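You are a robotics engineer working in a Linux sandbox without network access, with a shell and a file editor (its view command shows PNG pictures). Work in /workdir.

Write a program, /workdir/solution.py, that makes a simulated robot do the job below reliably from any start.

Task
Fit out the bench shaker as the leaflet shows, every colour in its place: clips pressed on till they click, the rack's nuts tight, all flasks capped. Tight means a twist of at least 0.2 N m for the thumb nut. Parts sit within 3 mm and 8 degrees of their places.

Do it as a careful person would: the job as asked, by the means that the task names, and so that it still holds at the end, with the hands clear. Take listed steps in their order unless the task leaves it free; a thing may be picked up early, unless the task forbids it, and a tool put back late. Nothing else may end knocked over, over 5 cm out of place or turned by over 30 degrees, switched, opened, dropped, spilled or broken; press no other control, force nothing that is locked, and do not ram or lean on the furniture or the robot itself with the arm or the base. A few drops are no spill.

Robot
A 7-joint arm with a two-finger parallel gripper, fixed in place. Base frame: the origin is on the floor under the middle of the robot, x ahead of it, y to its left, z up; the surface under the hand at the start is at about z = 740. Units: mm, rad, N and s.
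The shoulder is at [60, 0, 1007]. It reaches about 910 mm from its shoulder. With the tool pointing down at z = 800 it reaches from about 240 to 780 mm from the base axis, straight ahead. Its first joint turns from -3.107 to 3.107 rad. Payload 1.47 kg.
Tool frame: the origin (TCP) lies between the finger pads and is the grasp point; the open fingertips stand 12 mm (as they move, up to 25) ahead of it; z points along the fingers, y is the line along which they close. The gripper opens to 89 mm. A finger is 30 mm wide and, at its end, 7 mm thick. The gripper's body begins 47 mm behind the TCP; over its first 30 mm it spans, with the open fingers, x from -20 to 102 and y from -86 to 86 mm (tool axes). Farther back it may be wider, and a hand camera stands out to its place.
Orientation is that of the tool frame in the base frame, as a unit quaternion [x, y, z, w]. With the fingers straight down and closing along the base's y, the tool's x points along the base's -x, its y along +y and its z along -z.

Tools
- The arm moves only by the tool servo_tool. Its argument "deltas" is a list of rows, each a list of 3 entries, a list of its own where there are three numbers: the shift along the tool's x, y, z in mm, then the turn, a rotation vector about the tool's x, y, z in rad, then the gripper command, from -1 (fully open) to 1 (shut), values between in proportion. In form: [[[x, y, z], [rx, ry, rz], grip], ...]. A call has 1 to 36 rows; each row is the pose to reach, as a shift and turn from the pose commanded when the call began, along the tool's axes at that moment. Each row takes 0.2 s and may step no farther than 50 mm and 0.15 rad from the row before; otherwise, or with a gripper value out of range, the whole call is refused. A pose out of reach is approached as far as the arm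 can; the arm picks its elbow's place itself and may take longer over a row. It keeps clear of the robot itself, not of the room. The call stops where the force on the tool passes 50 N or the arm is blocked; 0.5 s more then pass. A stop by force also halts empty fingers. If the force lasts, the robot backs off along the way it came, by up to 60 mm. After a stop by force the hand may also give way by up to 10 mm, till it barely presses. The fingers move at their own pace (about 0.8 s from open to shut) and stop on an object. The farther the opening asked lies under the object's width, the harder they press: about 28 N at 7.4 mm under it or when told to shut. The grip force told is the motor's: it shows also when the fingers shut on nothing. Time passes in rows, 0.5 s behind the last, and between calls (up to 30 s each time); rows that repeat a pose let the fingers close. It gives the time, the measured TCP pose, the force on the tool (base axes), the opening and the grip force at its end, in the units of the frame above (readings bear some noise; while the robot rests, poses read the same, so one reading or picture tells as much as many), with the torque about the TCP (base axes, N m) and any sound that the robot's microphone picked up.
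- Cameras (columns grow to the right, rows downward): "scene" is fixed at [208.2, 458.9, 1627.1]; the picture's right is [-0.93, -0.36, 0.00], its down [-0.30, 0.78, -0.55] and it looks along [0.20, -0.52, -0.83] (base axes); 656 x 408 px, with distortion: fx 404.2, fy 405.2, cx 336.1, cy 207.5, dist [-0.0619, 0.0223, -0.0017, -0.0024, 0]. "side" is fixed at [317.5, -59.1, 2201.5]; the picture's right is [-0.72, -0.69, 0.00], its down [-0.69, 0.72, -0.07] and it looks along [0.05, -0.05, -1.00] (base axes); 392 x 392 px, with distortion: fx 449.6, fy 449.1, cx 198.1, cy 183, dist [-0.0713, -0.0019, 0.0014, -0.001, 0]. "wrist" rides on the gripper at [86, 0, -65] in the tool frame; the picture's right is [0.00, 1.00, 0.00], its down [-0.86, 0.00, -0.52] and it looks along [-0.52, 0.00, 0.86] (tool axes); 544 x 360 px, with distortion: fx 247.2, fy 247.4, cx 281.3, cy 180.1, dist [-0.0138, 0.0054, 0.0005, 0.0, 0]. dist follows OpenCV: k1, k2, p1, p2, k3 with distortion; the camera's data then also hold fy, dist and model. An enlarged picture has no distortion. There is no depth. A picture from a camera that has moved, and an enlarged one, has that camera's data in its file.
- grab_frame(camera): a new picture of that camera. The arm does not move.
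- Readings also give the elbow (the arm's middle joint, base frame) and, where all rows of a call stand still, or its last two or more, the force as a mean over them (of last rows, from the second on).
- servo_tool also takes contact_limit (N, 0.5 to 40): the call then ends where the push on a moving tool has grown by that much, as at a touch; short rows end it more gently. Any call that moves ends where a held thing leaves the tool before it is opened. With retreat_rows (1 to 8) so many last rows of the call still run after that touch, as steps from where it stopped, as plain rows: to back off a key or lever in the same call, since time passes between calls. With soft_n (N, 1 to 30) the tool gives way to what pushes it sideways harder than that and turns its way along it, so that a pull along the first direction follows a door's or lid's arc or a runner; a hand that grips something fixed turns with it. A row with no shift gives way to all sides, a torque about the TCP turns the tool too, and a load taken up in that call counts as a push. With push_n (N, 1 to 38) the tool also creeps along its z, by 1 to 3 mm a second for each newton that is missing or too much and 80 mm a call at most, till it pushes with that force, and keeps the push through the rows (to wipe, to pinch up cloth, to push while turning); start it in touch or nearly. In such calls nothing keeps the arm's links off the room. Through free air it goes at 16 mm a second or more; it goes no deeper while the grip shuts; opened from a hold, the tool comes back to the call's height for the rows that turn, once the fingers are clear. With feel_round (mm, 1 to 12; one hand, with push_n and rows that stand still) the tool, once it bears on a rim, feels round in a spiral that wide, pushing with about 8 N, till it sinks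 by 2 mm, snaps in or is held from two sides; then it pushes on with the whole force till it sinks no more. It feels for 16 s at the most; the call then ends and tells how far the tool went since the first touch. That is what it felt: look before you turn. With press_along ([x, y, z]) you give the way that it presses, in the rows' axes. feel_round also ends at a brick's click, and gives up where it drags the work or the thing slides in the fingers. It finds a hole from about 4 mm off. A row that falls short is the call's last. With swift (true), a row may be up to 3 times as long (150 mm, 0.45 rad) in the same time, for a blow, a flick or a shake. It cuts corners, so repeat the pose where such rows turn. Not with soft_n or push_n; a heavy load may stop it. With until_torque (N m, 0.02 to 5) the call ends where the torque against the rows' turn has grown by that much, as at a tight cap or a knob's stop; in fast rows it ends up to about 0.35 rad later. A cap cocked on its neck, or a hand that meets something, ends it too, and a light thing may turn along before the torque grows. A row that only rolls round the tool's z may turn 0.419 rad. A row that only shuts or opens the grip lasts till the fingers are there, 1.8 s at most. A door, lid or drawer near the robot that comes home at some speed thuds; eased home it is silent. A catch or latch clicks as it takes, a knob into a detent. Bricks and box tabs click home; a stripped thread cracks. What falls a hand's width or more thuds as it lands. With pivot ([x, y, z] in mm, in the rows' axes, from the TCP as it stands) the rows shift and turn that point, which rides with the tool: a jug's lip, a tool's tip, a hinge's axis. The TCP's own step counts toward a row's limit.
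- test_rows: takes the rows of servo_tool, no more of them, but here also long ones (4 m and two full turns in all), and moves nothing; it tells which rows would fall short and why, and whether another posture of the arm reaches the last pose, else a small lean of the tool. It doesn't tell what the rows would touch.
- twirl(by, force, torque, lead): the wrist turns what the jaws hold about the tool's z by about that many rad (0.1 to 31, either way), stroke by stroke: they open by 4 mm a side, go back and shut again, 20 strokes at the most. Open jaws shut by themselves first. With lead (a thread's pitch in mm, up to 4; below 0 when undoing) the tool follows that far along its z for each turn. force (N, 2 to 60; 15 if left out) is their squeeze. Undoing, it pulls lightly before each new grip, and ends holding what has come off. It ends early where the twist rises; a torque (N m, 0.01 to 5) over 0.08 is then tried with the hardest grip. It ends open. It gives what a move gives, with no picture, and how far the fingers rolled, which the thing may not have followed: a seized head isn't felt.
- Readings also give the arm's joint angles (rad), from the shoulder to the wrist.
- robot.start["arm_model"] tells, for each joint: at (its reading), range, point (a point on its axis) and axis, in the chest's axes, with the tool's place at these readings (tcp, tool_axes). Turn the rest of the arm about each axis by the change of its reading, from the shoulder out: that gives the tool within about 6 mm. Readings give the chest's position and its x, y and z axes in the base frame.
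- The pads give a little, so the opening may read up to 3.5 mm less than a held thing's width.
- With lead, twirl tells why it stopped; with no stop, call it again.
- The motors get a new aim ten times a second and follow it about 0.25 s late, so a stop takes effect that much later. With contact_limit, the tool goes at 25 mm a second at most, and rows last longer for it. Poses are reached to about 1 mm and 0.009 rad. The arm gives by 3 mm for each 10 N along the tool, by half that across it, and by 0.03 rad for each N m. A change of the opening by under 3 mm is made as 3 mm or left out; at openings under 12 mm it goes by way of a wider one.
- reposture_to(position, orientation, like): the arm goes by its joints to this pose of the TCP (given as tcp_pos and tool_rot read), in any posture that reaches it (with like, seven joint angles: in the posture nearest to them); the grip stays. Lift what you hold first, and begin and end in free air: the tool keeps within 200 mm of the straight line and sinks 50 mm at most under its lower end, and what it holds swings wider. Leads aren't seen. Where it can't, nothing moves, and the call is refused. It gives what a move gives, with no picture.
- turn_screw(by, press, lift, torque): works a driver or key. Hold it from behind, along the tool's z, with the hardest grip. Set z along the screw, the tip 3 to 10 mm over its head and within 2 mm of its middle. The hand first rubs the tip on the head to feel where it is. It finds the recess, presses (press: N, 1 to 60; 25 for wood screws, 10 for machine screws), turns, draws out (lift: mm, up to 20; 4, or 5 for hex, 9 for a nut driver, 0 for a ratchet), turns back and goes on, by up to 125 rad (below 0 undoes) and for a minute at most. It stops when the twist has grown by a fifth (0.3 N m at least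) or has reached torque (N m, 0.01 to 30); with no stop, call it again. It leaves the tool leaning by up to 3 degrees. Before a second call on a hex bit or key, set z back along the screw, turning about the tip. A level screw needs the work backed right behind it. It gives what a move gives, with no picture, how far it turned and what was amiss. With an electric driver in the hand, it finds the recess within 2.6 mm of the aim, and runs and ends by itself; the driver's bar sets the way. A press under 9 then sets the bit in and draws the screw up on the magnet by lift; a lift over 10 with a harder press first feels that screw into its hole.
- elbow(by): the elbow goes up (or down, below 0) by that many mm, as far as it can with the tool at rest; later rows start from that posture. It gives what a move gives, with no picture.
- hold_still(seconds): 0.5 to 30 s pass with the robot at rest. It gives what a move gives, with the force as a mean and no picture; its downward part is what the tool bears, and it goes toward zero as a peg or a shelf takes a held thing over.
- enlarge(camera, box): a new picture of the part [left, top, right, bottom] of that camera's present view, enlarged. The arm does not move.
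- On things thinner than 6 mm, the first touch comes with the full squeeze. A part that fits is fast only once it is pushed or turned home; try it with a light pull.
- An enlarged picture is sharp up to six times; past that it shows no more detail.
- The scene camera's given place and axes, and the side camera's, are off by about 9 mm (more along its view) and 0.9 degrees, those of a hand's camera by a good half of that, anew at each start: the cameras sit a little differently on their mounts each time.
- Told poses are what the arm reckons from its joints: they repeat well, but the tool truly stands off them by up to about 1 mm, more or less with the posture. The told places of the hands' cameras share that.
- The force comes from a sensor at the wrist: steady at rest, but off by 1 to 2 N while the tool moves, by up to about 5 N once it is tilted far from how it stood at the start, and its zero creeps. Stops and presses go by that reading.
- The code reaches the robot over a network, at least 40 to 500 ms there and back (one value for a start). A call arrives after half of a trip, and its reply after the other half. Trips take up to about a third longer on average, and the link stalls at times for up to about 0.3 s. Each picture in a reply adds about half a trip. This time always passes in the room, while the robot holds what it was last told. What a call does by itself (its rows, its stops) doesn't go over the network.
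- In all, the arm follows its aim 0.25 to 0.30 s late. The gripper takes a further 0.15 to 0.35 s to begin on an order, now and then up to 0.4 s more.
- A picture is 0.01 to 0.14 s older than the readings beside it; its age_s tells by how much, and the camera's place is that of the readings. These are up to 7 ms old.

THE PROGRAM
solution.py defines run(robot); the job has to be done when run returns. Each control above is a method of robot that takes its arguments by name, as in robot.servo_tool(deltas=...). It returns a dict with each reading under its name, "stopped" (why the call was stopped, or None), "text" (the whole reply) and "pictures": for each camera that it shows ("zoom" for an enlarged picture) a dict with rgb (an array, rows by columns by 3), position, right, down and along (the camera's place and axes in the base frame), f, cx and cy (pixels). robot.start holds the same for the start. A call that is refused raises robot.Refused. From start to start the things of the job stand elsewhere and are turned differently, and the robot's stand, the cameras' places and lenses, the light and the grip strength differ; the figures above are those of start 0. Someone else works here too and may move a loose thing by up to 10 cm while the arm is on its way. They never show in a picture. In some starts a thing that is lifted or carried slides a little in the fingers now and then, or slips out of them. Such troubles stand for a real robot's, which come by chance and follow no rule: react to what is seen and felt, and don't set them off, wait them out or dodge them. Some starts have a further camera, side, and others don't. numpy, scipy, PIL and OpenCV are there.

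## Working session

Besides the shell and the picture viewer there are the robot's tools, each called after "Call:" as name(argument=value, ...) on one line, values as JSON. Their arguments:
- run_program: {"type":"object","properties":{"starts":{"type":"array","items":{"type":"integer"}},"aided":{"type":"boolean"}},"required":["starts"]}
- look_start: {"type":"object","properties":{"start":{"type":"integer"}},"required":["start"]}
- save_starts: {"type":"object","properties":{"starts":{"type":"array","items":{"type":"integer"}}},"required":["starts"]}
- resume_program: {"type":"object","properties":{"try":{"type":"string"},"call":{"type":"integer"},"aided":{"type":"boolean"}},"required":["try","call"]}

Start 0 reads:
time_s: 0.0
tcp_pos: [420.2, -193.9, 1024.1]
tool_rot: [-0.001, 1.0, -0.001, 0.0]
contact_force: [0.0, 0.0, 0.0]
moment: [0.0, 0.0, 0.0]
opening: 88.8
finger_force: 0.0
joint angles: [-0.66, -0.236, 0.15, 2.121, 0.035, 1.253, 2.616]
elbow: [51.2, 16.9, 1304.0]
chest position: [-0.0, -0.0, 1007.1]
chest axes: [[1.0, 0.0, 0.0], [0.0, 1.0, 0.0], [0.0, 0.0, 1.0]]
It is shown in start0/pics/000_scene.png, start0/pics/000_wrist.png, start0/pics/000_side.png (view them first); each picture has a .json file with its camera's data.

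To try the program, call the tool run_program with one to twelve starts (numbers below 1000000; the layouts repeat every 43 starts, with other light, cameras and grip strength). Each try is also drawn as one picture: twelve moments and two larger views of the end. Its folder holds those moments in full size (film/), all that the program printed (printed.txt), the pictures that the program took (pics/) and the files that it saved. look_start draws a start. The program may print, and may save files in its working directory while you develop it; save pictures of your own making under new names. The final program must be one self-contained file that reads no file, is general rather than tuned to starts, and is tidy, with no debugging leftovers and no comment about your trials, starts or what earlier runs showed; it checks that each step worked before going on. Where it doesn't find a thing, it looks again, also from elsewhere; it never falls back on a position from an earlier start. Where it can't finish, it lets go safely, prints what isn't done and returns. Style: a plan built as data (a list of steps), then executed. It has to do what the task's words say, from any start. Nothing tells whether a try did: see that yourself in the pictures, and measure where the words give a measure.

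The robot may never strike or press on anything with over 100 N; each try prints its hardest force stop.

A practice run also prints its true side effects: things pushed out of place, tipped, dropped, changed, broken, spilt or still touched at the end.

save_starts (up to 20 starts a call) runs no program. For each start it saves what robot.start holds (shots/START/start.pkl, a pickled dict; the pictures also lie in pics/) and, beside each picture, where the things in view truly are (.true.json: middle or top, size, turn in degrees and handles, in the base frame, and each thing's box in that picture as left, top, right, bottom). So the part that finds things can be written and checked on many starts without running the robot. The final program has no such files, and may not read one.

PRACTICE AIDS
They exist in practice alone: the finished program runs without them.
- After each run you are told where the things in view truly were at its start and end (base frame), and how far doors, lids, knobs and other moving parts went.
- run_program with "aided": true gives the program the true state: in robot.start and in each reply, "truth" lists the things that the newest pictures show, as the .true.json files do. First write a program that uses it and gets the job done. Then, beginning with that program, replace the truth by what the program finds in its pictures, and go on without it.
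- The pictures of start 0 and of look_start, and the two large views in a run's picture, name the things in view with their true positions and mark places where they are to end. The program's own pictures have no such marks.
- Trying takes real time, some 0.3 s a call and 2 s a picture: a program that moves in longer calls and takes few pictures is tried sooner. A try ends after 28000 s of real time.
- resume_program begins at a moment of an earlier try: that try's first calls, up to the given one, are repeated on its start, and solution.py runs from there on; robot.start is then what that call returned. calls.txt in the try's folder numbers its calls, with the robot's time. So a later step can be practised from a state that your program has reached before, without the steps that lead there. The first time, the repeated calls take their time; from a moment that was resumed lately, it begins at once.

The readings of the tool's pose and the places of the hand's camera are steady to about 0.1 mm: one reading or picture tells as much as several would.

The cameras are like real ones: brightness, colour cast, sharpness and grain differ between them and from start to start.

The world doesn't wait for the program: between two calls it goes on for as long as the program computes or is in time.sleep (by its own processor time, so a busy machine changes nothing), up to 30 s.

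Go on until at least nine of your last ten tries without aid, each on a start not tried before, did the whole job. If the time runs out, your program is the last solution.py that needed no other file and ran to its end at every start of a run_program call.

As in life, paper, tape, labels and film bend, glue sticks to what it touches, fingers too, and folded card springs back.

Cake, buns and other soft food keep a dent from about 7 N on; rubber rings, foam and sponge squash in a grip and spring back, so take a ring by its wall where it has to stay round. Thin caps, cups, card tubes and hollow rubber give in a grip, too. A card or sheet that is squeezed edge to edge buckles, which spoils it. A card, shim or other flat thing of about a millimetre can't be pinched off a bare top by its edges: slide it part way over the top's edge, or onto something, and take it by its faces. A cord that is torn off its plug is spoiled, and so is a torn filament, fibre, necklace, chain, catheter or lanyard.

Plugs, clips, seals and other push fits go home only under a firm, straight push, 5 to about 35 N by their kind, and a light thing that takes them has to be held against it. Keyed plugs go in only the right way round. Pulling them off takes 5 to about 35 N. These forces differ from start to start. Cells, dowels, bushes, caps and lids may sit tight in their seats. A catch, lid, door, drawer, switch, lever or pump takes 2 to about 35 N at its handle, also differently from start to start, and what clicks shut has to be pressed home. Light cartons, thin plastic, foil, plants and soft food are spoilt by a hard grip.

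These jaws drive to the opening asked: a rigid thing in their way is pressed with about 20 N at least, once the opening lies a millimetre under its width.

```bash
cd /workdir; ls -laR . | head -50; for f in start0/pics/*.json; do echo $f; cat $f; echo; done; nproc; free -g; python3 -V; python3 -c "import cv2, numpy, scipy; print(cv2.__version__, numpy.__version__, scipy.__version__)"
```

```text
.:
total 16
drwxr-xr-x  4 agent agent 4096 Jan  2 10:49 .
drwxr-xr-x 22 root  root  4096 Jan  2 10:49 ..
drwxr-xr-x  2 agent agent 4096 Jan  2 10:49 pics
drwxr-xr-x  3 agent agent 4096 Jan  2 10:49 start0

./pics:
total 8
drwxr-xr-x 2 agent agent 4096 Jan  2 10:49 .
drwxr-xr-x 4 agent agent 4096 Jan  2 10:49 ..

./start0:
total 12
drwxr-xr-x 3 agent agent 4096 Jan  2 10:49 .
drwxr-xr-x 4 agent agent 4096 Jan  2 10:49 ..
drwxr-xr-x 2 agent agent 4096 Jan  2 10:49 pics

./start0/pics:
total 944
drwxr-xr-x 2 agent agent   4096 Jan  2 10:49 .
drwxr-xr-x 3 agent agent   4096 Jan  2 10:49 ..
-rw-r--r-- 1 agent agent    277 Jan  1  1970 000_scene.json
-rw-r--r-- 1 agent agent 391559 Jan  1  1970 000_scene.png
-rw-r--r-- 1 agent agent    272 Jan  1  1970 000_side.json
-rw-r--r-- 1 agent agent 227589 Jan  1  1970 000_side.png
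-rw-r--r-- 1 agent agent    270 Jan  1  1970 000_wrist.json
-rw-r--r-- 1 agent agent 322362 Jan  1  1970 000_wrist.png
start0/pics/000_scene.json
{"position": [208.2, 458.9, 1627.1], "right": [-0.9324, -0.3614, 0.0], "down": [-0.3013, 0.7772, -0.5524], "along": [0.1996, -0.5151, -0.8336], "f": 404.2, "cx": 336.1, "cy": 207.5, "fy": 405.2, "dist": [-0.0619, 0.0223, -0.0017, -0.0024, 0], "model": "radial", "age_s": 0.097}
start0/pics/000_side.json
{"position": [317.5, -59.1, 2201.5], "right": [-0.7216, -0.6923, 0.0], "down": [-0.6908, 0.72, -0.0665], "along": [0.046, -0.048, -0.9978], "f": 449.6, "cx": 198.1, "cy": 183.0, "fy": 449.1, "dist": [-0.0713, -0.0019, 0.0014, -0.001, 0], "model": "radial", "age_s": 0.096}
start0/pics/000_wrist.json
{"position": [333.9, -194.4, 1088.5], "right": [-0.0017, 1.0, -0.0022], "down": [0.8564, 0.0026, 0.5163], "along": [0.5163, -0.001, -0.8564], "f": 247.2, "cx": 281.3, "cy": 180.1, "fy": 247.4, "dist": [-0.0138, 0.0054, 0.0005, 0.0, 0], "model": "radial", "age_s": 0.072}
2
               total        used        free      shared  buff/cache   available
Mem:               3           0           3           0           0           3
Swap:              0           0           0
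Python 3.13.15
4.12.0 2.3.5 1.16.1
```

View /workdir/start0/pics/000_scene.png

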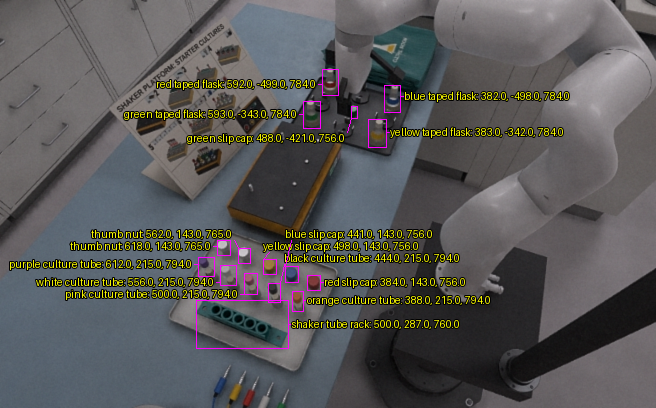

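View /workdir/start0/pics/000_wrist.png

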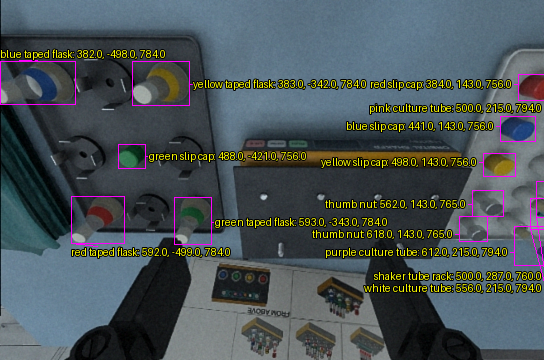

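View /workdir/start0/pics/000_side.png

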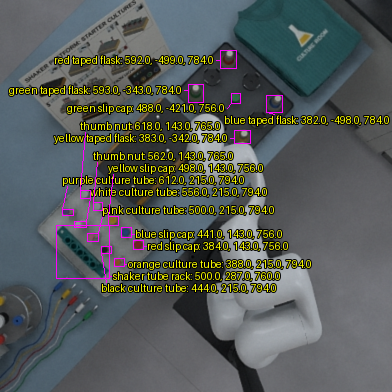

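Call:
save_starts(starts=[0,1,2,3,4,5,6,7,8,9,10,11,12,13,14,15,16,17,18,19])

```text
shots/0: start.pkl, pics/000_scene.true.json, pics/000_wrist.true.json, pics/000_side.true.json
shots/1: start.pkl, pics/000_scene.true.json, pics/000_wrist.true.json, pics/000_side.true.json
shots/2: start.pkl, pics/000_scene.true.json, pics/000_wrist.true.json, pics/000_side.true.json
shots/3: start.pkl, pics/000_scene.true.json, pics/000_wrist.true.json, pics/000_side.true.json
shots/4: start.pkl, pics/000_scene.true.json, pics/000_wrist.true.json, pics/000_side.true.json
shots/5: start.pkl, pics/000_scene.true.json, pics/000_wrist.true.json, pics/000_side.true.json
shots/6: start.pkl, pics/000_scene.true.json, pics/000_wrist.true.json, pics/000_side.true.json
shots/7: start.pkl, pics/000_scene.true.json, pics/000_wrist.true.json, pics/000_side.true.json
shots/8: start.pkl, pics/000_scene.true.json, pics/000_wrist.true.json, pics/000_side.true.json
shots/9: start.pkl, pics/000_scene.true.json, pics/000_wrist.true.json, pics/000_side.true.json
shots/10: start.pkl, pics/000_scene.true.json, pics/000_wrist.true.json, pics/000_side.true.json
shots/11: start.pkl, pics/000_scene.true.json, pics/000_wrist.true.json, pics/000_side.true.json
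shots/12: start.pkl, pics/000_scene.true.json, pics/000_wrist.true.json, pics/000_side.true.json
shots/13: start.pkl, pics/000_scene.true.json, pics/000_wrist.true.json, pics/000_side.true.json
shots/14: start.pkl, pics/000_scene.true.json, pics/000_wrist.true.json, pics/000_side.true.json
shots/15: start.pkl, pics/000_scene.true.json, pics/000_wrist.true.json, pics/000_side.true.json
shots/16: start.pkl, pics/000_scene.true.json, pics/000_wrist.true.json, pics/000_side.true.json
shots/17: start.pkl, pics/000_scene.true.json, pics/000_wrist.true.json, pics/000_side.true.json
shots/18: start.pkl, pics/000_scene.true.json, pics/000_wrist.true.json, pics/000_side.true.json
shots/19: start.pkl, pics/000_scene.true.json, pics/000_wrist.true.json, pics/000_side.true.json
```

Call:
look_start(start=1)

```text
time_s: 0.0
tcp_pos: [222.9, -359.0, 1015.6]
tool_rot: [0.0, 1.0, 0.0, 0.0]
contact_force: [0.0, 0.0, 0.0]
moment: [0.0, 0.0, 0.0]
opening: 88.8
finger_force: 0.0
joint angles: [-1.148, -0.281, 0.003, 2.19, 0.002, 1.232, 1.995]
elbow: [47.9, 27.8, 1302.9]
chest position: [0.0, 0.0, 1006.9]
chest axes: [[1.0, 0.0, 0.0], [0.0, 1.0, 0.0], [0.0, 0.0, 1.0]]
pictures: runs/002_start1/pics/000_scene.png, runs/002_start1/pics/000_wrist.png, runs/002_start1/pics/000_side.png
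```

```bash
cd /workdir; ls shots/0 shots/0/pics; cat shots/0/pics/000_scene.true.json; echo; python3 -c "
import pickle
d=pickle.load(open('shots/0/start.pkl','rb'))
for k,v in d.items():
    if k=='pictures':
        for c,p in v.items(): print(c,{a:(b if a!='rgb' else b.shape) for a,b in p.items()})
    else: print(k,':',v)
"
```

```text
shots/0:
pics
start.pkl

shots/0/pics:
000_scene.json
000_scene.png
000_scene.true.json
000_side.json
000_side.png
000_side.true.json
000_wrist.json
000_wrist.png
000_wrist.true.json
{"time_s": 0.0, "things": [{"name": "shaker tube rack", "centre": [500.0, 287.0, 760.0], "size": [212.0, 34.0, 33.0], "yaw": 0.0, "tilt": 0, "foot_top_z": [744.0, 777.0], "box": [196, 300, 288, 348]}, {"name": "white culture tube", "centre": [556.0, 215.0, 794.0], "size": [19.0, 19.0, 100.0], "yaw": -90.0, "tilt": 0, "foot_top_z": [744.0, 844.0], "box": [220, 265, 236, 285]}, {"name": "orange culture tube", "centre": [388.0, 215.0, 794.0], "size": [19.0, 19.0, 100.0], "yaw": -90.0, "tilt": 0, "foot_top_z": [744.0, 844.0], "box": [292, 291, 303, 311]}, {"name": "purple culture tube", "centre": [612.0, 215.0, 794.0], "size": [19.0, 19.0, 100.0], "yaw": -90.0, "tilt": 0, "foot_top_z": [744.0, 844.0], "box": [198, 257, 214, 276]}, {"name": "pink culture tube", "centre": [500.0, 215.0, 794.0], "size": [19.0, 19.0, 100.0], "yaw": -90.0, "tilt": 0, "foot_top_z": [744.0, 844.0], "box": [244, 273, 257, 294]}, {"name": "black culture tube", "centre": [444.0, 215.0, 794.0], "size": [19.0, 19.0, 100.0], "yaw": -90.0, "tilt": 0, "foot_top_z": [744.0, 844.0], "box": [268, 283, 280, 302]}, {"name": "red taped flask", "centre": [592.0, -499.0, 784.0], "size": [51.0, 51.0, 80.0], "yaw": -90.0, "tilt": 0, "foot_top_z": [744.0, 824.0], "box": [322, 69, 338, 95]}, {"name":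 "red slip cap", "centre": [384.0, 143.0, 756.0], "size": [29.0, 29.0, 25.0], "yaw": -90.0, "tilt": 0, "foot_top_z": [744.0, 769.0], "box": [307, 275, 320, 290]}, {"name": "yellow taped flask", "centre": [383.0, -342.0, 784.0], "size": [51.0, 51.0, 80.0], "yaw": -90.0, "tilt": 0, "foot_top_z": [744.0, 824.0], "box": [368, 119, 386, 147]}, {"name": "yellow slip cap", "centre": [498.0, 143.0, 756.0], "size": [29.0, 29.0, 25.0], "yaw": -90.0, "tilt": 0, "foot_top_z": [744.0, 769.0], "box": [263, 259, 276, 274]}, {"name": "green taped flask", "centre": [593.0, -343.0, 784.0], "size": [51.0, 51.0, 80.0], "yaw": -90.0, "tilt": 0, "foot_top_z": [744.0, 824.0], "box": [303, 101, 320, 128]}, {"name": "green slip cap", "centre": [488.0, -421.0, 756.0], "size": [29.0, 29.0, 25.0], "yaw": -90.0, "tilt": 0, "foot_top_z": [744.0, 769.0], "box": [351, 106, 357, 118]}, {"name": "blue taped flask", "centre": [382.0, -498.0, 784.0], "size": [51.0, 51.0, 80.0], "yaw": -90.0, "tilt": 0, "foot_top_z": [744.0, 824.0], "box": [384, 85, 400, 112]}, {"name": "blue slip cap", "centre": [441.0, 143.0, 756.0], "size": [29.0, 29.0, 25.0], "yaw": -90.0, "tilt": 0, "foot_top_z": [744.0, 769.0], "box": [285, 266, 298, 282]}, {"name": "thumb nut", "centre": [562.0, 143.0, 765.0], "size": [26.0, 26.0, 43.0], "yaw": -90.0, "tilt": 0, "foot_top_z": [744.0, 787.0], "box": [238, 248, 250, 263]}, {"name": "thumb nut", "centre": [618.0, 143.0, 765.0], "size": [26.0, 26.0, 43.0], "yaw": -90.0, "tilt": 0, "foot_top_z": [744.0, 787.0], "box": [217, 240, 230, 255]}]}
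stopped : None
text : time_s: 0.0
tcp_pos: [420.2, -193.9, 1024.1]
tool_rot: [-0.001, 1.0, -0.001, 0.0]
contact_force: [0.0, 0.0, 0.0]
moment: [0.0, 0.0, 0.0]
opening: 88.8
finger_force: 0.0
joint angles: [-0.66, -0.236, 0.15, 2.121, 0.035, 1.253, 2.616]
elbow: [51.2, 16.9, 1304.0]
chest position: [-0.0, -0.0, 1007.1]
chest axes: [[1.0, 0.0, 0.0], [0.0, 1.0, 0.0], [0.0, 0.0, 1.0]]
time_s : 0.0
tcp_pos : [420.2, -193.9, 1024.1]
tool_rot : [-0.001, 1.0, -0.001, 0.0]
contact_force : [0.0, 0.0, 0.0]
moment : [0.0, 0.0, 0.0]
opening : 88.8
finger_force : 0.0
joint angles : [-0.66, -0.236, 0.15, 2.121, 0.035, 1.253, 2.616]
elbow : [51.2, 16.9, 1304.0]
chest position : [-0.0, -0.0, 1007.1]
chest axes : [[1.0, 0.0, 0.0], [0.0, 1.0, 0.0], [0.0, 0.0, 1.0]]
scene {'position': array([ 208.2,  458.9, 1627.1]), 'right': array([-0.9324, -0.3614,  0.    ]), 'down': array([-0.3013,  0.7772, -0.5524]), 'along': array([ 0.1996, -0.5151, -0.8336]), 'f': 404.2, 'cx': 336.1, 'cy': 207.5, 'fy': 405.2, 'dist': array([-0.0619,  0.0223, -0.0017, -0.0024,  0.    ]), 'model': 'radial', 'age_s': 0.097, 'rgb': (408, 656, 3)}
wrist {'position': array([ 333.9, -194.4, 1088.5]), 'right': array([-0.0017,  1.    , -0.0022]), 'down': array([0.8564, 0.0026, 0.5163]), 'along': array([ 0.5163, -0.001 , -0.8564]), 'f': 247.2, 'cx': 281.3, 'cy': 180.1, 'fy': 247.4, 'dist': array([-0.0138,  0.0054,  0.0005,  0.    ,  0.    ]), 'model': 'radial', 'age_s': 0.072, 'rgb': (360, 544, 3)}
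side {'position': array([ 317.5,  -59.1, 2201.5]), 'right': array([-0.7216, -0.6923,  0.    ]), 'down': array([-0.6908,  0.72  , -0.0665]), 'along': array([ 0.046 , -0.048 , -0.9978]), 'f': 449.6, 'cx': 198.1, 'cy': 183.0, 'fy': 449.1, 'dist': array([-0.0713, -0.0019,  0.0014, -0.001 ,  0.    ]), 'model': 'radial', 'age_s': 0.096, 'rgb': (392, 392, 3)}
arm_model : {'at': [-0.65973, -0.23527, 0.15027, 2.12092, 0.0356, 1.25367, 2.61572], 'range': [[-3.05433, 3.05433], [-2.02458, 2.05949], [-3.05433, 3.05433], [-0.05236, 3.15905], [-3.05433, 3.05433], [-1.65806, 3.10669], [-3.05433, 3.05433]], 'point': [[60.0, 0.0, 0.0], [60.0, 0.0, 0.0], [6.0, 41.9, 284.9], [50.7, 17.1, 297.0], [354.7, -155.6, 263.8], [354.7, -155.6, 263.8], [420.4, -193.7, 166.8]], 'axis': [[0.0, 0.0, 1.0], [0.6129, 0.7902, 0.0], [-0.1842, 0.1429, 0.9724], [0.4909, 0.8705, -0.0349], [0.8222, -0.4762, -0.3119], [0.5008, 0.8655, -0.0011], [-0.0006, -0.0009, -1.0]], 'slides': [False, False, False, False, False, False, False], 'tcp': [420.3, -193.9, 17.0], 'tool_axes': [[-1.0, -0.0013, 0.0006], [-0.0013, 1.0, -0.0009], [-0.0006, -0.0009, -1.0]]}
```

View /workdir/runs/002_start1/pics/000_scene.png

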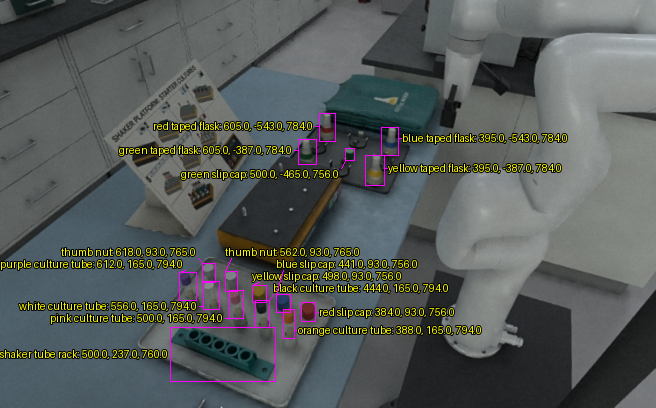

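```bash
cd /workdir; cat > /tmp/m.py <<'E'
import pickle, json, numpy as np, cv2
ims=[]
for s in range(20):
    d=pickle.load(open(f'shots/{s}/start.pkl','rb'))
    ims.append(d['pictures']['scene']['rgb'])
    th={}
    for c in d['pictures']:
        for t in json.load(open(f'shots/{s}/pics/000_{c}.true.json'))['things']:
            th[(t['name'],tuple(t['centre']))]=t
    print(s,d['tcp_pos'],d['tool_rot'],d['chest position'],list(d['pictures']),d['pictures']['scene']['position'])
    print('   ','; '.join(f"{k[0].replace(' culture','').replace(' taped','').replace(' slip','')} {int(k[1][0])},{int(k[1][1])},{int(k[1][2])}" + (f" y{t['yaw']}" if 'rack' in k[0] else '') for k,t in sorted(th.items())))
for k in range(2):
    M=np.vstack([np.hstack(ims[k*9+i*3:k*9+i*3+3]) for i in range(3)])
    cv2.imwrite(f'/tmp/m{k}.png',M[:,:,::-1])
E
python3 /tmp/m.py
```

```text
0 [420.2, -193.9, 1024.1] [-0.001, 1.0, -0.001, 0.0] [-0.0, -0.0, 1007.1] ['scene', 'wrist', 'side'] [ 208.2  458.9 1627.1]
    black tube 444,215,794; blue cap 441,143,756; blue flask 382,-498,784; green cap 488,-421,756; green flask 593,-343,784; orange tube 388,215,794; pink tube 500,215,794; purple tube 612,215,794; red cap 384,143,756; red flask 592,-499,784; shaker tube rack 500,287,760 y0.0; thumb nut 562,143,765; thumb nut 618,143,765; white tube 556,215,794; yellow cap 498,143,756; yellow flask 383,-342,784
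1 [222.9, -359.0, 1015.6] [0.0, 1.0, 0.0, 0.0] [0.0, 0.0, 1006.9] ['scene', 'wrist', 'side'] [ 154.3  557.3 1502.8]
    black tube 444,165,794; blue cap 441,93,756; blue flask 395,-543,784; green cap 500,-465,756; green flask 605,-387,784; orange tube 388,165,794; pink tube 500,165,794; purple tube 612,165,794; red cap 384,93,756; red flask 605,-543,784; shaker tube rack 500,237,760 y0.0; thumb nut 562,93,765; thumb nut 618,93,765; white tube 556,165,794; yellow cap 498,93,756; yellow flask 395,-387,784
2 [391.1, -13.3, 1108.8] [0.0, 1.0, -0.001, 0.0] [0.0, -0.1, 1006.9] ['scene', 'wrist', 'side'] [-387.4  528.1 1455.8]
    black tube 167,599,794; blue cap 215,545,756; blue flask 628,72,784; green cap 647,202,756; green flask 666,331,784; orange tube 127,560,794; pink tube 208,638,794; purple tube 288,715,794; red cap 174,505,756; red flask 776,221,784; shaker tube rack 158,690,760 y44.0; thumb nut 302,629,765; thumb nut 343,668,765; white tube 248,677,794; yellow cap 256,584,756; yellow flask 518,182,784
3 [456.4, 275.9, 1006.9] [-0.001, 1.0, 0.0, 0.0] [-0.1, 0.0, 1007.1] ['scene', 'wrist', 'side'] [-246.9  339.  1644. ]
    black tube 166,605,794; blue cap 213,551,756; blue flask 628,72,784; green cap 647,201,756; green flask 666,331,784; orange tube 125,567,794; pink tube 206,644,794; purple tube 288,721,794; red cap 172,512,756; red flask 776,220,784; shaker tube rack 157,696,760 y43.0; thumb nut 301,634,765; thumb nut 342,673,765; white tube 247,682,794; yellow cap 254,590,756; yellow flask 518,182,784
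4 [425.5, 49.3, 1051.3] [0.0, 1.0, 0.0, 0.0] [-0.1, 0.1, 1007.1] ['scene', 'wrist', 'side'] [-280.9  511.5 1545.5]
    black tube 192,507,794; blue cap 244,457,756; blue flask 646,-51,784; green cap 659,80,756; green flask 672,210,784; orange tube 155,466,794; pink tube 230,549,794; purple tube 305,632,794; red cap 205,415,756; red flask 787,105,784; shaker tube rack 177,597,760 y48.0; thumb nut 325,546,765; thumb nut 363,588,765; white tube 268,590,794; yellow cap 282,499,756; yellow flask 531,54,784
5 [432.5, -9.6, 1103.8] [-0.001, 1.0, 0.001, 0.0] [-0.1, -0.1, 1007.2] ['scene', 'wrist', 'side'] [ 909.9 -168.4 1701.5]
    black tube 236,532,794; blue cap 287,482,756; blue flask 702,-6,784; green cap 721,124,756; green flask 739,253,784; orange tube 198,491,794; pink tube 274,574,794; purple tube 349,656,794; red cap 248,440,756; red flask 850,143,784; shaker tube rack 221,622,760 y47.0; thumb nut 369,571,765; thumb nut 406,612,765; white tube 311,615,794; yellow cap 325,524,756; yellow flask 591,104,784
6 [398.0, 181.2, 1010.4] [0.0, 1.0, 0.0, 0.0] [-0.1, -0.1, 1006.9] ['scene', 'wrist', 'side'] [ 926.9 -477.  1893.6]
    black tube 233,528,794; blue cap 285,478,756; blue flask 660,-29,784; green cap 681,100,756; green flask 703,229,784; orange tube 196,486,794; pink tube 270,570,794; purple tube 345,654,794; red cap 248,436,756; red flask 811,116,784; shaker tube rack 216,618,760 y49.0; thumb nut 365,569,765; thumb nut 403,611,765; white tube 307,612,794; yellow cap 323,521,756; yellow flask 552,84,784
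7 [257.4, 287.7, 1063.5] [0.001, 1.0, 0.001, 0.0] [0.1, 0.2, 1007.0] ['scene', 'wrist', 'side'] [ 893.4 -450.8 1530.5]
    black tube 233,466,794; blue cap 282,413,756; blue flask 694,-74,784; green cap 711,56,756; green flask 729,185,784; orange tube 193,426,794; pink tube 272,506,794; purple tube 352,585,794; red cap 241,373,756; red flask 841,76,784; shaker tube rack 221,556,760 y45.0; thumb nut 367,498,765; thumb nut 407,538,765; white tube 312,545,794; yellow cap 322,453,756; yellow flask 582,35,784
8 [475.0, -159.2, 1054.1] [0.0, 1.0, 0.0, 0.0] [0.1, 0.1, 1007.1] ['scene', 'wrist', 'side'] [  278.9 -1018.   1462.4]
    black tube 390,169,794; blue cap 388,97,756; blue flask 345,-543,784; green cap 450,-465,756; green flask 555,-387,784; orange tube 334,168,794; pink tube 446,170,794; purple tube 558,172,794; red cap 331,96,756; red flask 555,-543,784; shaker tube rack 445,242,760 y1.0; thumb nut 509,99,765; thumb nut 565,100,765; white tube 502,171,794; yellow cap 445,98,756; yellow flask 345,-387,784
9 [418.7, -21.3, 1079.4] [0.001, 1.0, 0.0, 0.0] [0.1, -0.1, 1007.0] ['scene', 'wrist', 'side'] [-293.1  564.7 1473. ]
    black tube 185,506,794; blue cap 234,453,756; blue flask 644,-60,784; green cap 657,71,756; green flask 671,201,784; orange tube 146,465,794; pink tube 224,546,794; purple tube 302,626,794; red cap 194,412,756; red flask 786,96,784; shaker tube rack 172,596,760 y46.0; thumb nut 319,540,765; thumb nut 358,580,765; white tube 263,586,794; yellow cap 274,494,756; yellow flask 529,46,784
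10 [291.4, -401.9, 1060.0] [0.0, 1.0, 0.001, 0.0] [-0.1, -0.0, 1007.0] ['scene', 'wrist', 'side'] [  13.9  429.9 1522.9]
    black tube 390,104,794; blue cap 388,31,756; blue flask 345,-593,784; green cap 450,-515,756; green flask 555,-437,784; orange tube 334,102,794; pink tube 446,105,794; purple tube 558,108,794; red cap 331,30,756; red flask 555,-593,784; shaker tube rack 444,177,760 y1.0; thumb nut 509,34,765; thumb nut 565,36,765; white tube 502,106,794; yellow cap 445,33,756; yellow flask 345,-437,784
11 [45.3, 517.2, 1015.2] [0.0, 1.0, 0.0, 0.0] [-0.0, -0.0, 1006.8] ['scene', 'wrist', 'side'] [ 576.1 -407.9 1388.8]
    black tube 127,572,794; blue cap 175,519,756; blue flask 579,33,784; green cap 605,161,756; green flask 630,290,784; orange tube 87,532,794; pink tube 166,612,794; purple tube 245,691,794; red cap 135,479,756; red flask 735,174,784; shaker tube rack 115,663,760 y45.0; thumb nut 261,605,765; thumb nut 301,644,765; white tube 206,651,794; yellow cap 216,559,756; yellow flask 475,149,784
12 [456.0, 278.4, 1015.3] [0.0, 1.0, 0.0, 0.0] [0.1, 0.1, 1007.2] ['scene', 'wrist', 'side'] [ -29.3 -552.8 1620.7]
    black tube 393,271,794; blue cap 389,199,756; blue flask 324,-442,784; green cap 426,-361,756; green flask 529,-280,784; orange tube 337,272,794; pink tube 449,270,794; purple tube 561,269,794; red cap 332,200,756; red flask 534,-435,784; shaker tube rack 450,342,760 y-1.0; thumb nut 510,198,765; thumb nut 566,197,765; white tube 505,270,794; yellow cap 446,198,756; yellow flask 319,-286,784
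13 [175.0, 364.1, 1024.8] [0.0, 1.0, 0.0, 0.0] [-0.0, 0.1, 1007.0] ['scene', 'wrist', 'side'] [ 740.4 -529.4 1856.9]
    black tube 157,542,794; blue cap 206,489,756; blue flask 620,1,784; green cap 641,130,756; green flask 662,260,784; orange tube 118,503,794; pink tube 197,582,794; purple tube 276,661,794; red cap 166,449,756; red flask 771,148,784; shaker tube rack 146,633,760 y45.0; thumb nut 292,575,765; thumb nut 331,614,765; white tube 237,621,794; yellow cap 247,530,756; yellow flask 511,113,784
14 [410.5, -213.3, 1062.3] [-0.001, 1.0, 0.0, 0.0] [0.2, 0.1, 1007.0] ['scene', 'wrist', 'side'] [  17.6  507.9 1515.9]
    black tube 394,165,794; blue cap 391,93,756; blue flask 328,-547,784; green cap 431,-467,756; green flask 535,-387,784; orange tube 338,165,794; pink tube 450,165,794; purple tube 562,165,794; red cap 334,93,756; red flask 538,-543,784; shaker tube rack 450,237,760 y0.0; thumb nut 512,93,765; thumb nut 568,93,765; white tube 506,165,794; yellow cap 448,93,756; yellow flask 325,-391,784
15 [391.5, 96.9, 1068.3] [-0.001, 1.0, -0.002, 0.0] [-0.0, -0.1, 1006.9] ['scene', 'wrist', 'side'] [  171.2 -1007.3  1446.8]
    black tube 444,115,794; blue cap 441,43,756; blue flask 377,-594,784; green cap 482,-516,756; green flask 587,-437,784; orange tube 388,115,794; pink tube 500,115,794; purple tube 612,115,794; red cap 384,43,756; red flask 587,-593,784; shaker tube rack 500,187,760 y0.0; thumb nut 562,43,765; thumb nut 618,43,765; white tube 556,115,794; yellow cap 498,43,756; yellow flask 377,-438,784
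16 [441.2, 156.8, 1052.0] [0.0, 1.0, 0.0, 0.0] [0.0, 0.2, 1007.0] ['scene', 'wrist', 'side'] [ 759.7 -842.2 1938. ]
    black tube 444,215,794; blue cap 441,143,756; blue flask 395,-493,784; green cap 500,-415,756; green flask 605,-337,784; orange tube 388,215,794; pink tube 500,215,794; purple tube 612,215,794; red cap 384,143,756; red flask 605,-493,784; shaker tube rack 500,287,760 y0.0; thumb nut 562,143,765; thumb nut 618,143,765; white tube 556,215,794; yellow cap 498,143,756; yellow flask 395,-337,784
17 [368.1, 134.2, 1093.6] [0.001, 1.0, 0.0, 0.0] [-0.0, -0.1, 1007.0] ['scene', 'wrist', 'side'] [-578.4  616.3 1604.6]
    black tube 229,538,794; blue cap 276,483,756; blue flask 694,-7,784; green cap 703,124,756; green flask 711,255,784; orange tube 189,499,794; pink tube 270,576,794; purple tube 352,653,794; red cap 235,444,756; red flask 830,154,784; shaker tube rack 221,628,760 y43.0; thumb nut 365,566,765; thumb nut 405,604,765; white tube 311,614,794; yellow cap 318,522,756; yellow flask 575,94,784
18 [118.4, 456.6, 1108.4] [0.0, 1.0, 0.0, 0.0] [-0.2, 0.2, 1007.0] ['scene', 'wrist', 'side'] [ 399.4 -636.3 1736.4]
    black tube 158,610,794; blue cap 206,556,756; blue flask 612,63,784; green cap 632,192,756; green flask 651,321,784; orange tube 118,570,794; pink tube 198,649,794; purple tube 278,727,794; red cap 165,516,756; red flask 761,211,784; shaker tube rack 147,700,760 y44.0; thumb nut 293,641,765; thumb nut 333,680,765; white tube 238,688,794; yellow cap 247,596,756; yellow flask 502,173,784
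19 [389.2, -167.9, 1097.2] [0.0, 1.0, -0.001, 0.001] [0.0, 0.1, 1007.1] ['scene', 'wrist', 'side'] [ 306.5  455.2 1673.1]
    black tube 444,215,794; blue cap 441,143,756; blue flask 374,-499,784; green cap 478,-419,756; green flask 582,-340,784; orange tube 388,215,794; pink tube 500,215,794; purple tube 612,215,794; red cap 384,143,756; red flask 584,-496,784; shaker tube rack 500,287,760 y0.0; thumb nut 562,143,765; thumb nut 618,143,765; white tube 556,215,794; yellow cap 498,143,756; yellow flask 372,-343,784
```

View /tmp/m0.png

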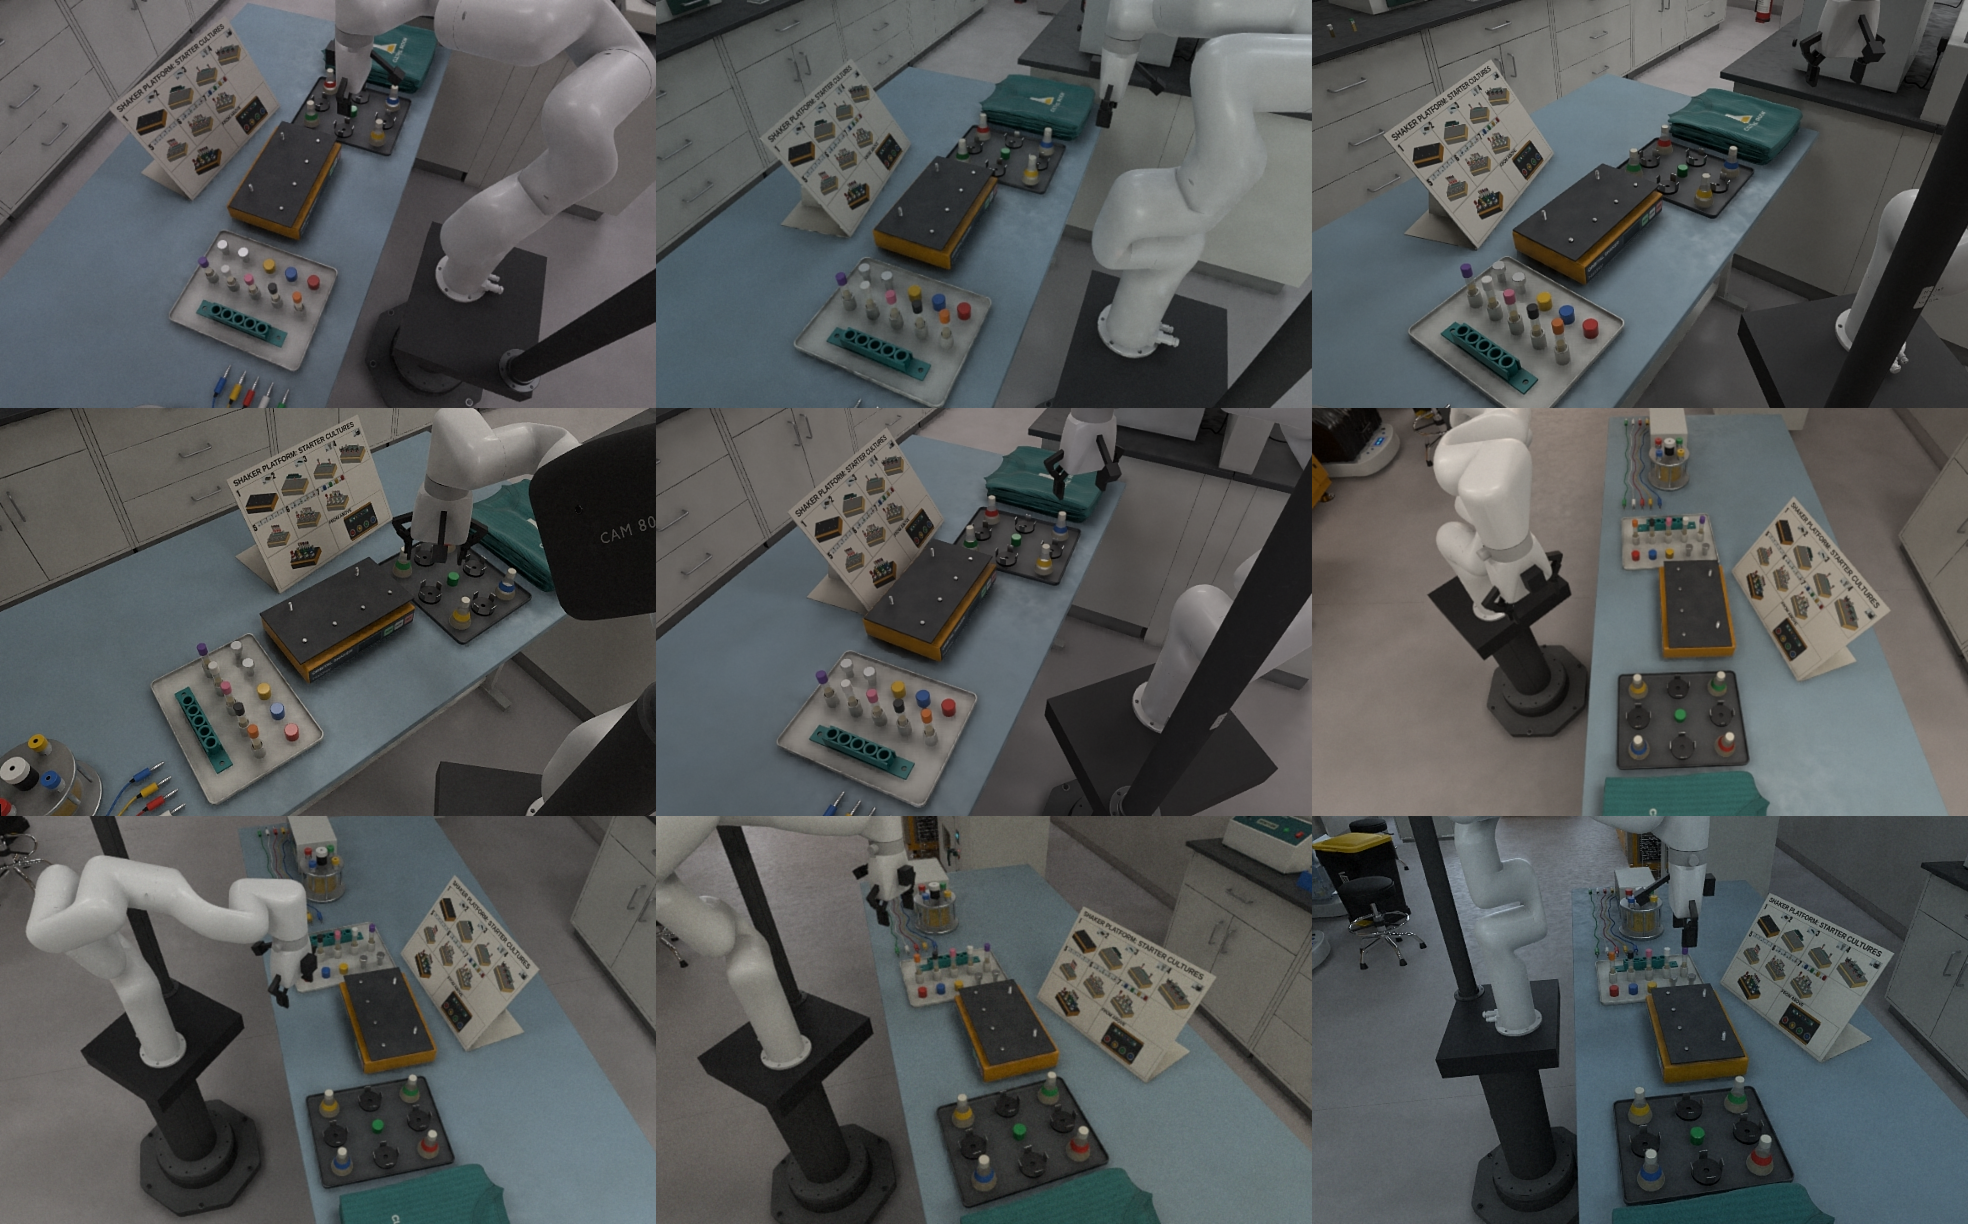

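Call:
save_starts(starts=[20,21,22,23,24,25,26,27,28,29,30,31,32,33,34,35,36,37,38,39])

```text
shots/20: start.pkl, pics/000_scene.true.json, pics/000_wrist.true.json, pics/000_side.true.json
shots/21: start.pkl, pics/000_scene.true.json, pics/000_wrist.true.json, pics/000_side.true.json
shots/22: start.pkl, pics/000_scene.true.json, pics/000_wrist.true.json, pics/000_side.true.json
shots/23: start.pkl, pics/000_scene.true.json, pics/000_wrist.true.json, pics/000_side.true.json
shots/24: start.pkl, pics/000_scene.true.json, pics/000_wrist.true.json, pics/000_side.true.json
shots/25: start.pkl, pics/000_scene.true.json, pics/000_wrist.true.json, pics/000_side.true.json
shots/26: start.pkl, pics/000_scene.true.json, pics/000_wrist.true.json, pics/000_side.true.json
shots/27: start.pkl, pics/000_scene.true.json, pics/000_wrist.true.json, pics/000_side.true.json
shots/28: start.pkl, pics/000_scene.true.json, pics/000_wrist.true.json, pics/000_side.true.json
shots/29: start.pkl, pics/000_scene.true.json, pics/000_wrist.true.json, pics/000_side.true.json
shots/30: start.pkl, pics/000_scene.true.json, pics/000_wrist.true.json, pics/000_side.true.json
shots/31: start.pkl, pics/000_scene.true.json, pics/000_wrist.true.json, pics/000_side.true.json
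shots/32: start.pkl, pics/000_scene.true.json, pics/000_wrist.true.json, pics/000_side.true.json
shots/33: start.pkl, pics/000_scene.true.json, pics/000_wrist.true.json, pics/000_side.true.json
shots/34: start.pkl, pics/000_scene.true.json, pics/000_wrist.true.json, pics/000_side.true.json
shots/35: start.pkl, pics/000_scene.true.json, pics/000_wrist.true.json, pics/000_side.true.json
shots/36: start.pkl, pics/000_scene.true.json, pics/000_wrist.true.json, pics/000_side.true.json
shots/37: start.pkl, pics/000_scene.true.json, pics/000_wrist.true.json, pics/000_side.true.json
shots/38: start.pkl, pics/000_scene.true.json, pics/000_wrist.true.json, pics/000_side.true.json
shots/39: start.pkl, pics/000_scene.true.json, pics/000_wrist.true.json, pics/000_side.true.json
```

Call:
save_starts(starts=[40,41,42,43,44,45,46,47,48,49,50,51,52,53,54,55,56,57,58,59])

```text
shots/40: start.pkl, pics/000_scene.true.json, pics/000_wrist.true.json, pics/000_side.true.json
shots/41: start.pkl, pics/000_scene.true.json, pics/000_wrist.true.json, pics/000_side.true.json
shots/42: start.pkl, pics/000_scene.true.json, pics/000_wrist.true.json, pics/000_side.true.json
shots/43: start.pkl, pics/000_scene.true.json, pics/000_wrist.true.json, pics/000_side.true.json
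shots/44: start.pkl, pics/000_scene.true.json, pics/000_wrist.true.json, pics/000_side.true.json
shots/45: start.pkl, pics/000_scene.true.json, pics/000_wrist.true.json, pics/000_side.true.json
shots/46: start.pkl, pics/000_scene.true.json, pics/000_wrist.true.json, pics/000_side.true.json
shots/47: start.pkl, pics/000_scene.true.json, pics/000_wrist.true.json, pics/000_side.true.json
shots/48: start.pkl, pics/000_scene.true.json, pics/000_wrist.true.json, pics/000_side.true.json
shots/49: start.pkl, pics/000_scene.true.json, pics/000_wrist.true.json, pics/000_side.true.json
shots/50: start.pkl, pics/000_scene.true.json, pics/000_wrist.true.json, pics/000_side.true.json
shots/51: start.pkl, pics/000_scene.true.json, pics/000_wrist.true.json, pics/000_side.true.json
shots/52: start.pkl, pics/000_scene.true.json, pics/000_wrist.true.json, pics/000_side.true.json
shots/53: start.pkl, pics/000_scene.true.json, pics/000_wrist.true.json, pics/000_side.true.json
shots/54: start.pkl, pics/000_scene.true.json, pics/000_wrist.true.json, pics/000_side.true.json
shots/55: start.pkl, pics/000_scene.true.json, pics/000_wrist.true.json, pics/000_side.true.json
shots/56: start.pkl, pics/000_scene.true.json, pics/000_wrist.true.json, pics/000_side.true.json
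shots/57: start.pkl, pics/000_scene.true.json, pics/000_wrist.true.json, pics/000_side.true.json
shots/58: start.pkl, pics/000_scene.true.json, pics/000_wrist.true.json, pics/000_side.true.json
shots/59: start.pkl, pics/000_scene.true.json, pics/000_wrist.true.json, pics/000_side.true.json
```

```bash
cd /workdir; cat > solution.py <<'E'
import numpy as np, pickle
from scipy.spatial.transform import Rotation as Rot

def run(robot):
    st = robot.start
    print(st.get('truth'))
    P = np.array(st['tcp_pos'],float); R = Rot.from_quat(st['tool_rot'])
    def go(p, Rn, g=-1):
        nonlocal P,R
        d = R.inv().apply(np.array(p)-P); rv=(R.inv()*Rn).as_rotvec()
        n = int(max(np.ceil(np.linalg.norm(d)/45), np.ceil(np.linalg.norm(rv)/0.14),1))
        rows=[[list(d*(i+1)/n), list(rv*(i+1)/n), g] for i in range(n)]
        r = robot.servo_tool(deltas=rows)
        print(r['text']); print(list(r.keys()), list(r['pictures']))
        P=np.array(p,float); R=Rn
        return r
    r = robot.enlarge(camera='scene', box=[105,15,285,205]); print(r['text'], {k:(v if k!='rgb' else v.shape) for k,v in r['pictures']['zoom'].items()})
    R0 = Rot.from_quat([0,1,0,0])
    Rt = Rot.from_rotvec([0,-0.45,0])*R0
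    go([520,-120,1000], Rt)
    r=robot.grab_frame(camera='wrist'); print(r['text'])
    r = robot.enlarge(camera='wrist', box=[100,0,460,240]); print(r['text'], {k:(v if k!='rgb' else v.shape) for k,v in r['pictures']['zoom'].items()})
    go([500,-120,950], R0)
    r=robot.grab_frame(camera='wrist')
    r = robot.enlarge(camera='wrist', box=[100,20,460,260])
    go([470,-420,920], R0)
    r=robot.grab_frame(camera='wrist')
    r = robot.enlarge(camera='wrist', box=[100,20,460,260])
    go([470,-420,950], R0)
    go([470,215,950], R0)
    r=robot.grab_frame(camera='wrist')
    r = robot.enlarge(camera='wrist', box=[100,20,460,260])
E
```

```text
(no output)
```

Call:
run_program(starts=[0], aided=true)

```text
start 0: the program ran to its end; ended at 13 s after 14 calls; force stops 0; side effects: none; picture: runs/005_start0/film.png
truly, at the start (base frame, mm): shaker tube rack middle [500.0, 287.0, 760.0], turned 0.0 degrees; white culture tube middle [556.0, 215.0, 794.0], turned -90.0 degrees; orange culture tube middle [388.0, 215.0, 794.0], turned -90.0 degrees; purple culture tube middle [612.0, 215.0, 794.0], turned -90.0 degrees; pink culture tube middle [500.0, 215.0, 794.0], turned -90.0 degrees; black culture tube middle [444.0, 215.0, 794.0], turned -90.0 degrees; red taped flask middle [592.0, -499.0, 784.0], turned -90.0 degrees; red slip cap middle [384.0, 143.0, 756.0], turned -90.0 degrees; yellow taped flask middle [383.0, -342.0, 784.0], turned -90.0 degrees; yellow slip cap middle [498.0, 143.0, 756.0], turned -90.0 degrees; green taped flask middle [593.0, -343.0, 784.0], turned -90.0 degrees; green slip cap middle [488.0, -421.0, 756.0], turned -90.0 degrees; blue taped flask middle [382.0, -498.0, 784.0], turned -90.0 degrees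; blue slip cap middle [441.0, 143.0, 756.0], turned -90.0 degrees; thumb nut middle [562.0, 143.0, 765.0], turned -90.0 degrees; thumb nut middle [618.0, 143.0, 765.0], turned -90.0 degrees
truly, at the end (base frame, mm): shaker tube rack middle [500.0, 287.0, 760.0], turned 0.0 degrees; white culture tube middle [556.0, 215.0, 794.0], turned -90.0 degrees; orange culture tube middle [388.0, 215.0, 794.0], turned -90.0 degrees; purple culture tube middle [612.0, 215.0, 794.0], turned -90.0 degrees; pink culture tube middle [500.0, 215.0, 794.0], turned -90.0 degrees; black culture tube middle [444.0, 215.0, 794.0], turned -90.0 degrees; red taped flask middle [592.0, -499.0, 784.0], turned -90.0 degrees; red slip cap middle [384.0, 143.0, 756.0], turned -90.0 degrees; yellow taped flask middle [383.0, -342.0, 784.0], turned -90.0 degrees; yellow slip cap middle [498.0, 143.0, 756.0], turned -90.0 degrees; green taped flask middle [593.0, -343.0, 784.0], turned -90.0 degrees; green slip cap middle [488.0, -421.0, 756.0], turned -90.0 degrees; blue taped flask middle [382.0, -498.0, 784.0], turned -90.0 degrees; blue slip cap middle [441.0, 143.0, 756.0], turned -90.0 degrees; thumb nut middle [562.0, 143.0, 765.0], turned -90.0 degrees; thumb nut middle [618.0, 143.0, 765.0], turned -90.0 degrees
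.8
finger_force: 0.1
joint angles: [-0.571, -0.03, 0.302, 2.126, 0.009, 1.04, 2.869]
elbow: [102.8, -9.1, 1301.0]
joints allow a turn about the tool's z of: [0.175, -5.934]
chest position: [0.1, -0.0, 1007.1]
chest axes: [[1.0, 0.0, -0.0001], [0.0, 1.0, 0.0], [0.0001, 0.0, 1.0]]
['stopped', 'text', 'time_s', 'tcp_pos', 'tool_rot', 'contact_force', 'moment', 'opening', 'finger_force', 'joint angles', 'elbow', "joints allow a turn about the tool's z of", 'chest position', 'chest axes', 'truth', 'pictures'] []
time_s: 6.7
tcp_pos: [470.2, -420.2, 919.4]
tool_rot: [0.0, 1.0, 0.002, 0.001]
contact_force: [0.2, -0.5, 0.3]
moment: [0.08, 0.0, 0.01]
opening: 88.8
finger_force: 0.0
joint angles: [-0.866, 0.435, 0.08, 1.602, -0.031, 1.11, 2.363]
elbow: [173.8, -126.9, 1251.0]
joints allow a turn about the tool's z of: [0.698, -5.934]
chest position: [-0.0, -0.0, 1007.1]
chest axes: [[1.0, -0.0001, 0.0], [0.0001, 1.0, 0.0], [0.0, 0.0, 1.0]]
['stopped', 'text', 'time_s', 'tcp_pos', 'tool_rot', 'contact_force', 'moment', 'opening', 'finger_force', 'joint angles', 'elbow', "joints allow a turn about the tool's z of", 'chest position', 'chest axes', 'truth', 'pictures'] []
time_s: 8.5
tcp_pos: [469.7, -420.1, 950.7]
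tool_rot: [0.001, 1.0, 0.001, 0.002]
contact_force: [0.0, 0.0, 0.0]
moment: [0.0, 0.01, -0.01]
opening: 88.8
finger_force: 0.1
joint angles: [-0.859, 0.408, 0.073, 1.552, -0.028, 1.182, 2.363]
elbow: [170.0, -121.7, 1255.1]
joints allow a turn about the tool's z of: [0.698, -5.934]
chest position: [-0.0, -0.0, 1007.1]
chest axes: [[1.0, 0.0, 0.0], [0.0, 1.0, 0.0], [0.0, 0.0, 1.0]]
['stopped', 'text', 'time_s', 'tcp_pos', 'tool_rot', 'contact_force', 'moment', 'opening', 'finger_force', 'joint angles', 'elbow', "joints allow a turn about the tool's z of", 'chest position', 'chest axes', 'truth', 'pictures'] []
time_s: 12.2
tcp_pos: [470.6, 215.1, 949.6]
tool_rot: [0.002, 1.0, -0.001, 0.0]
contact_force: [-0.1, -0.5, 0.3]
moment: [0.06, -0.02, -0.01]
opening: 88.8
finger_force: 0.1
joint angles: [-1.234, -0.733, 1.435, 2.042, 0.754, 1.311, 3.063]
elbow: [45.8, 197.1, 1230.1]
joints allow a turn about the tool's z of: [0.175, -6.283]
chest position: [-0.0, -0.0, 1007.1]
chest axes: [[1.0, 0.0, 0.0], [0.0, 1.0, 0.0], [0.0, 0.0, 1.0]]
['stopped', 'text', 'time_s', 'tcp_pos', 'tool_rot', 'contact_force', 'moment', 'opening', 'finger_force', 'joint angles', 'elbow', "joints allow a turn about the tool's z of", 'chest position', 'chest axes', 'truth', 'pictures'] []
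```

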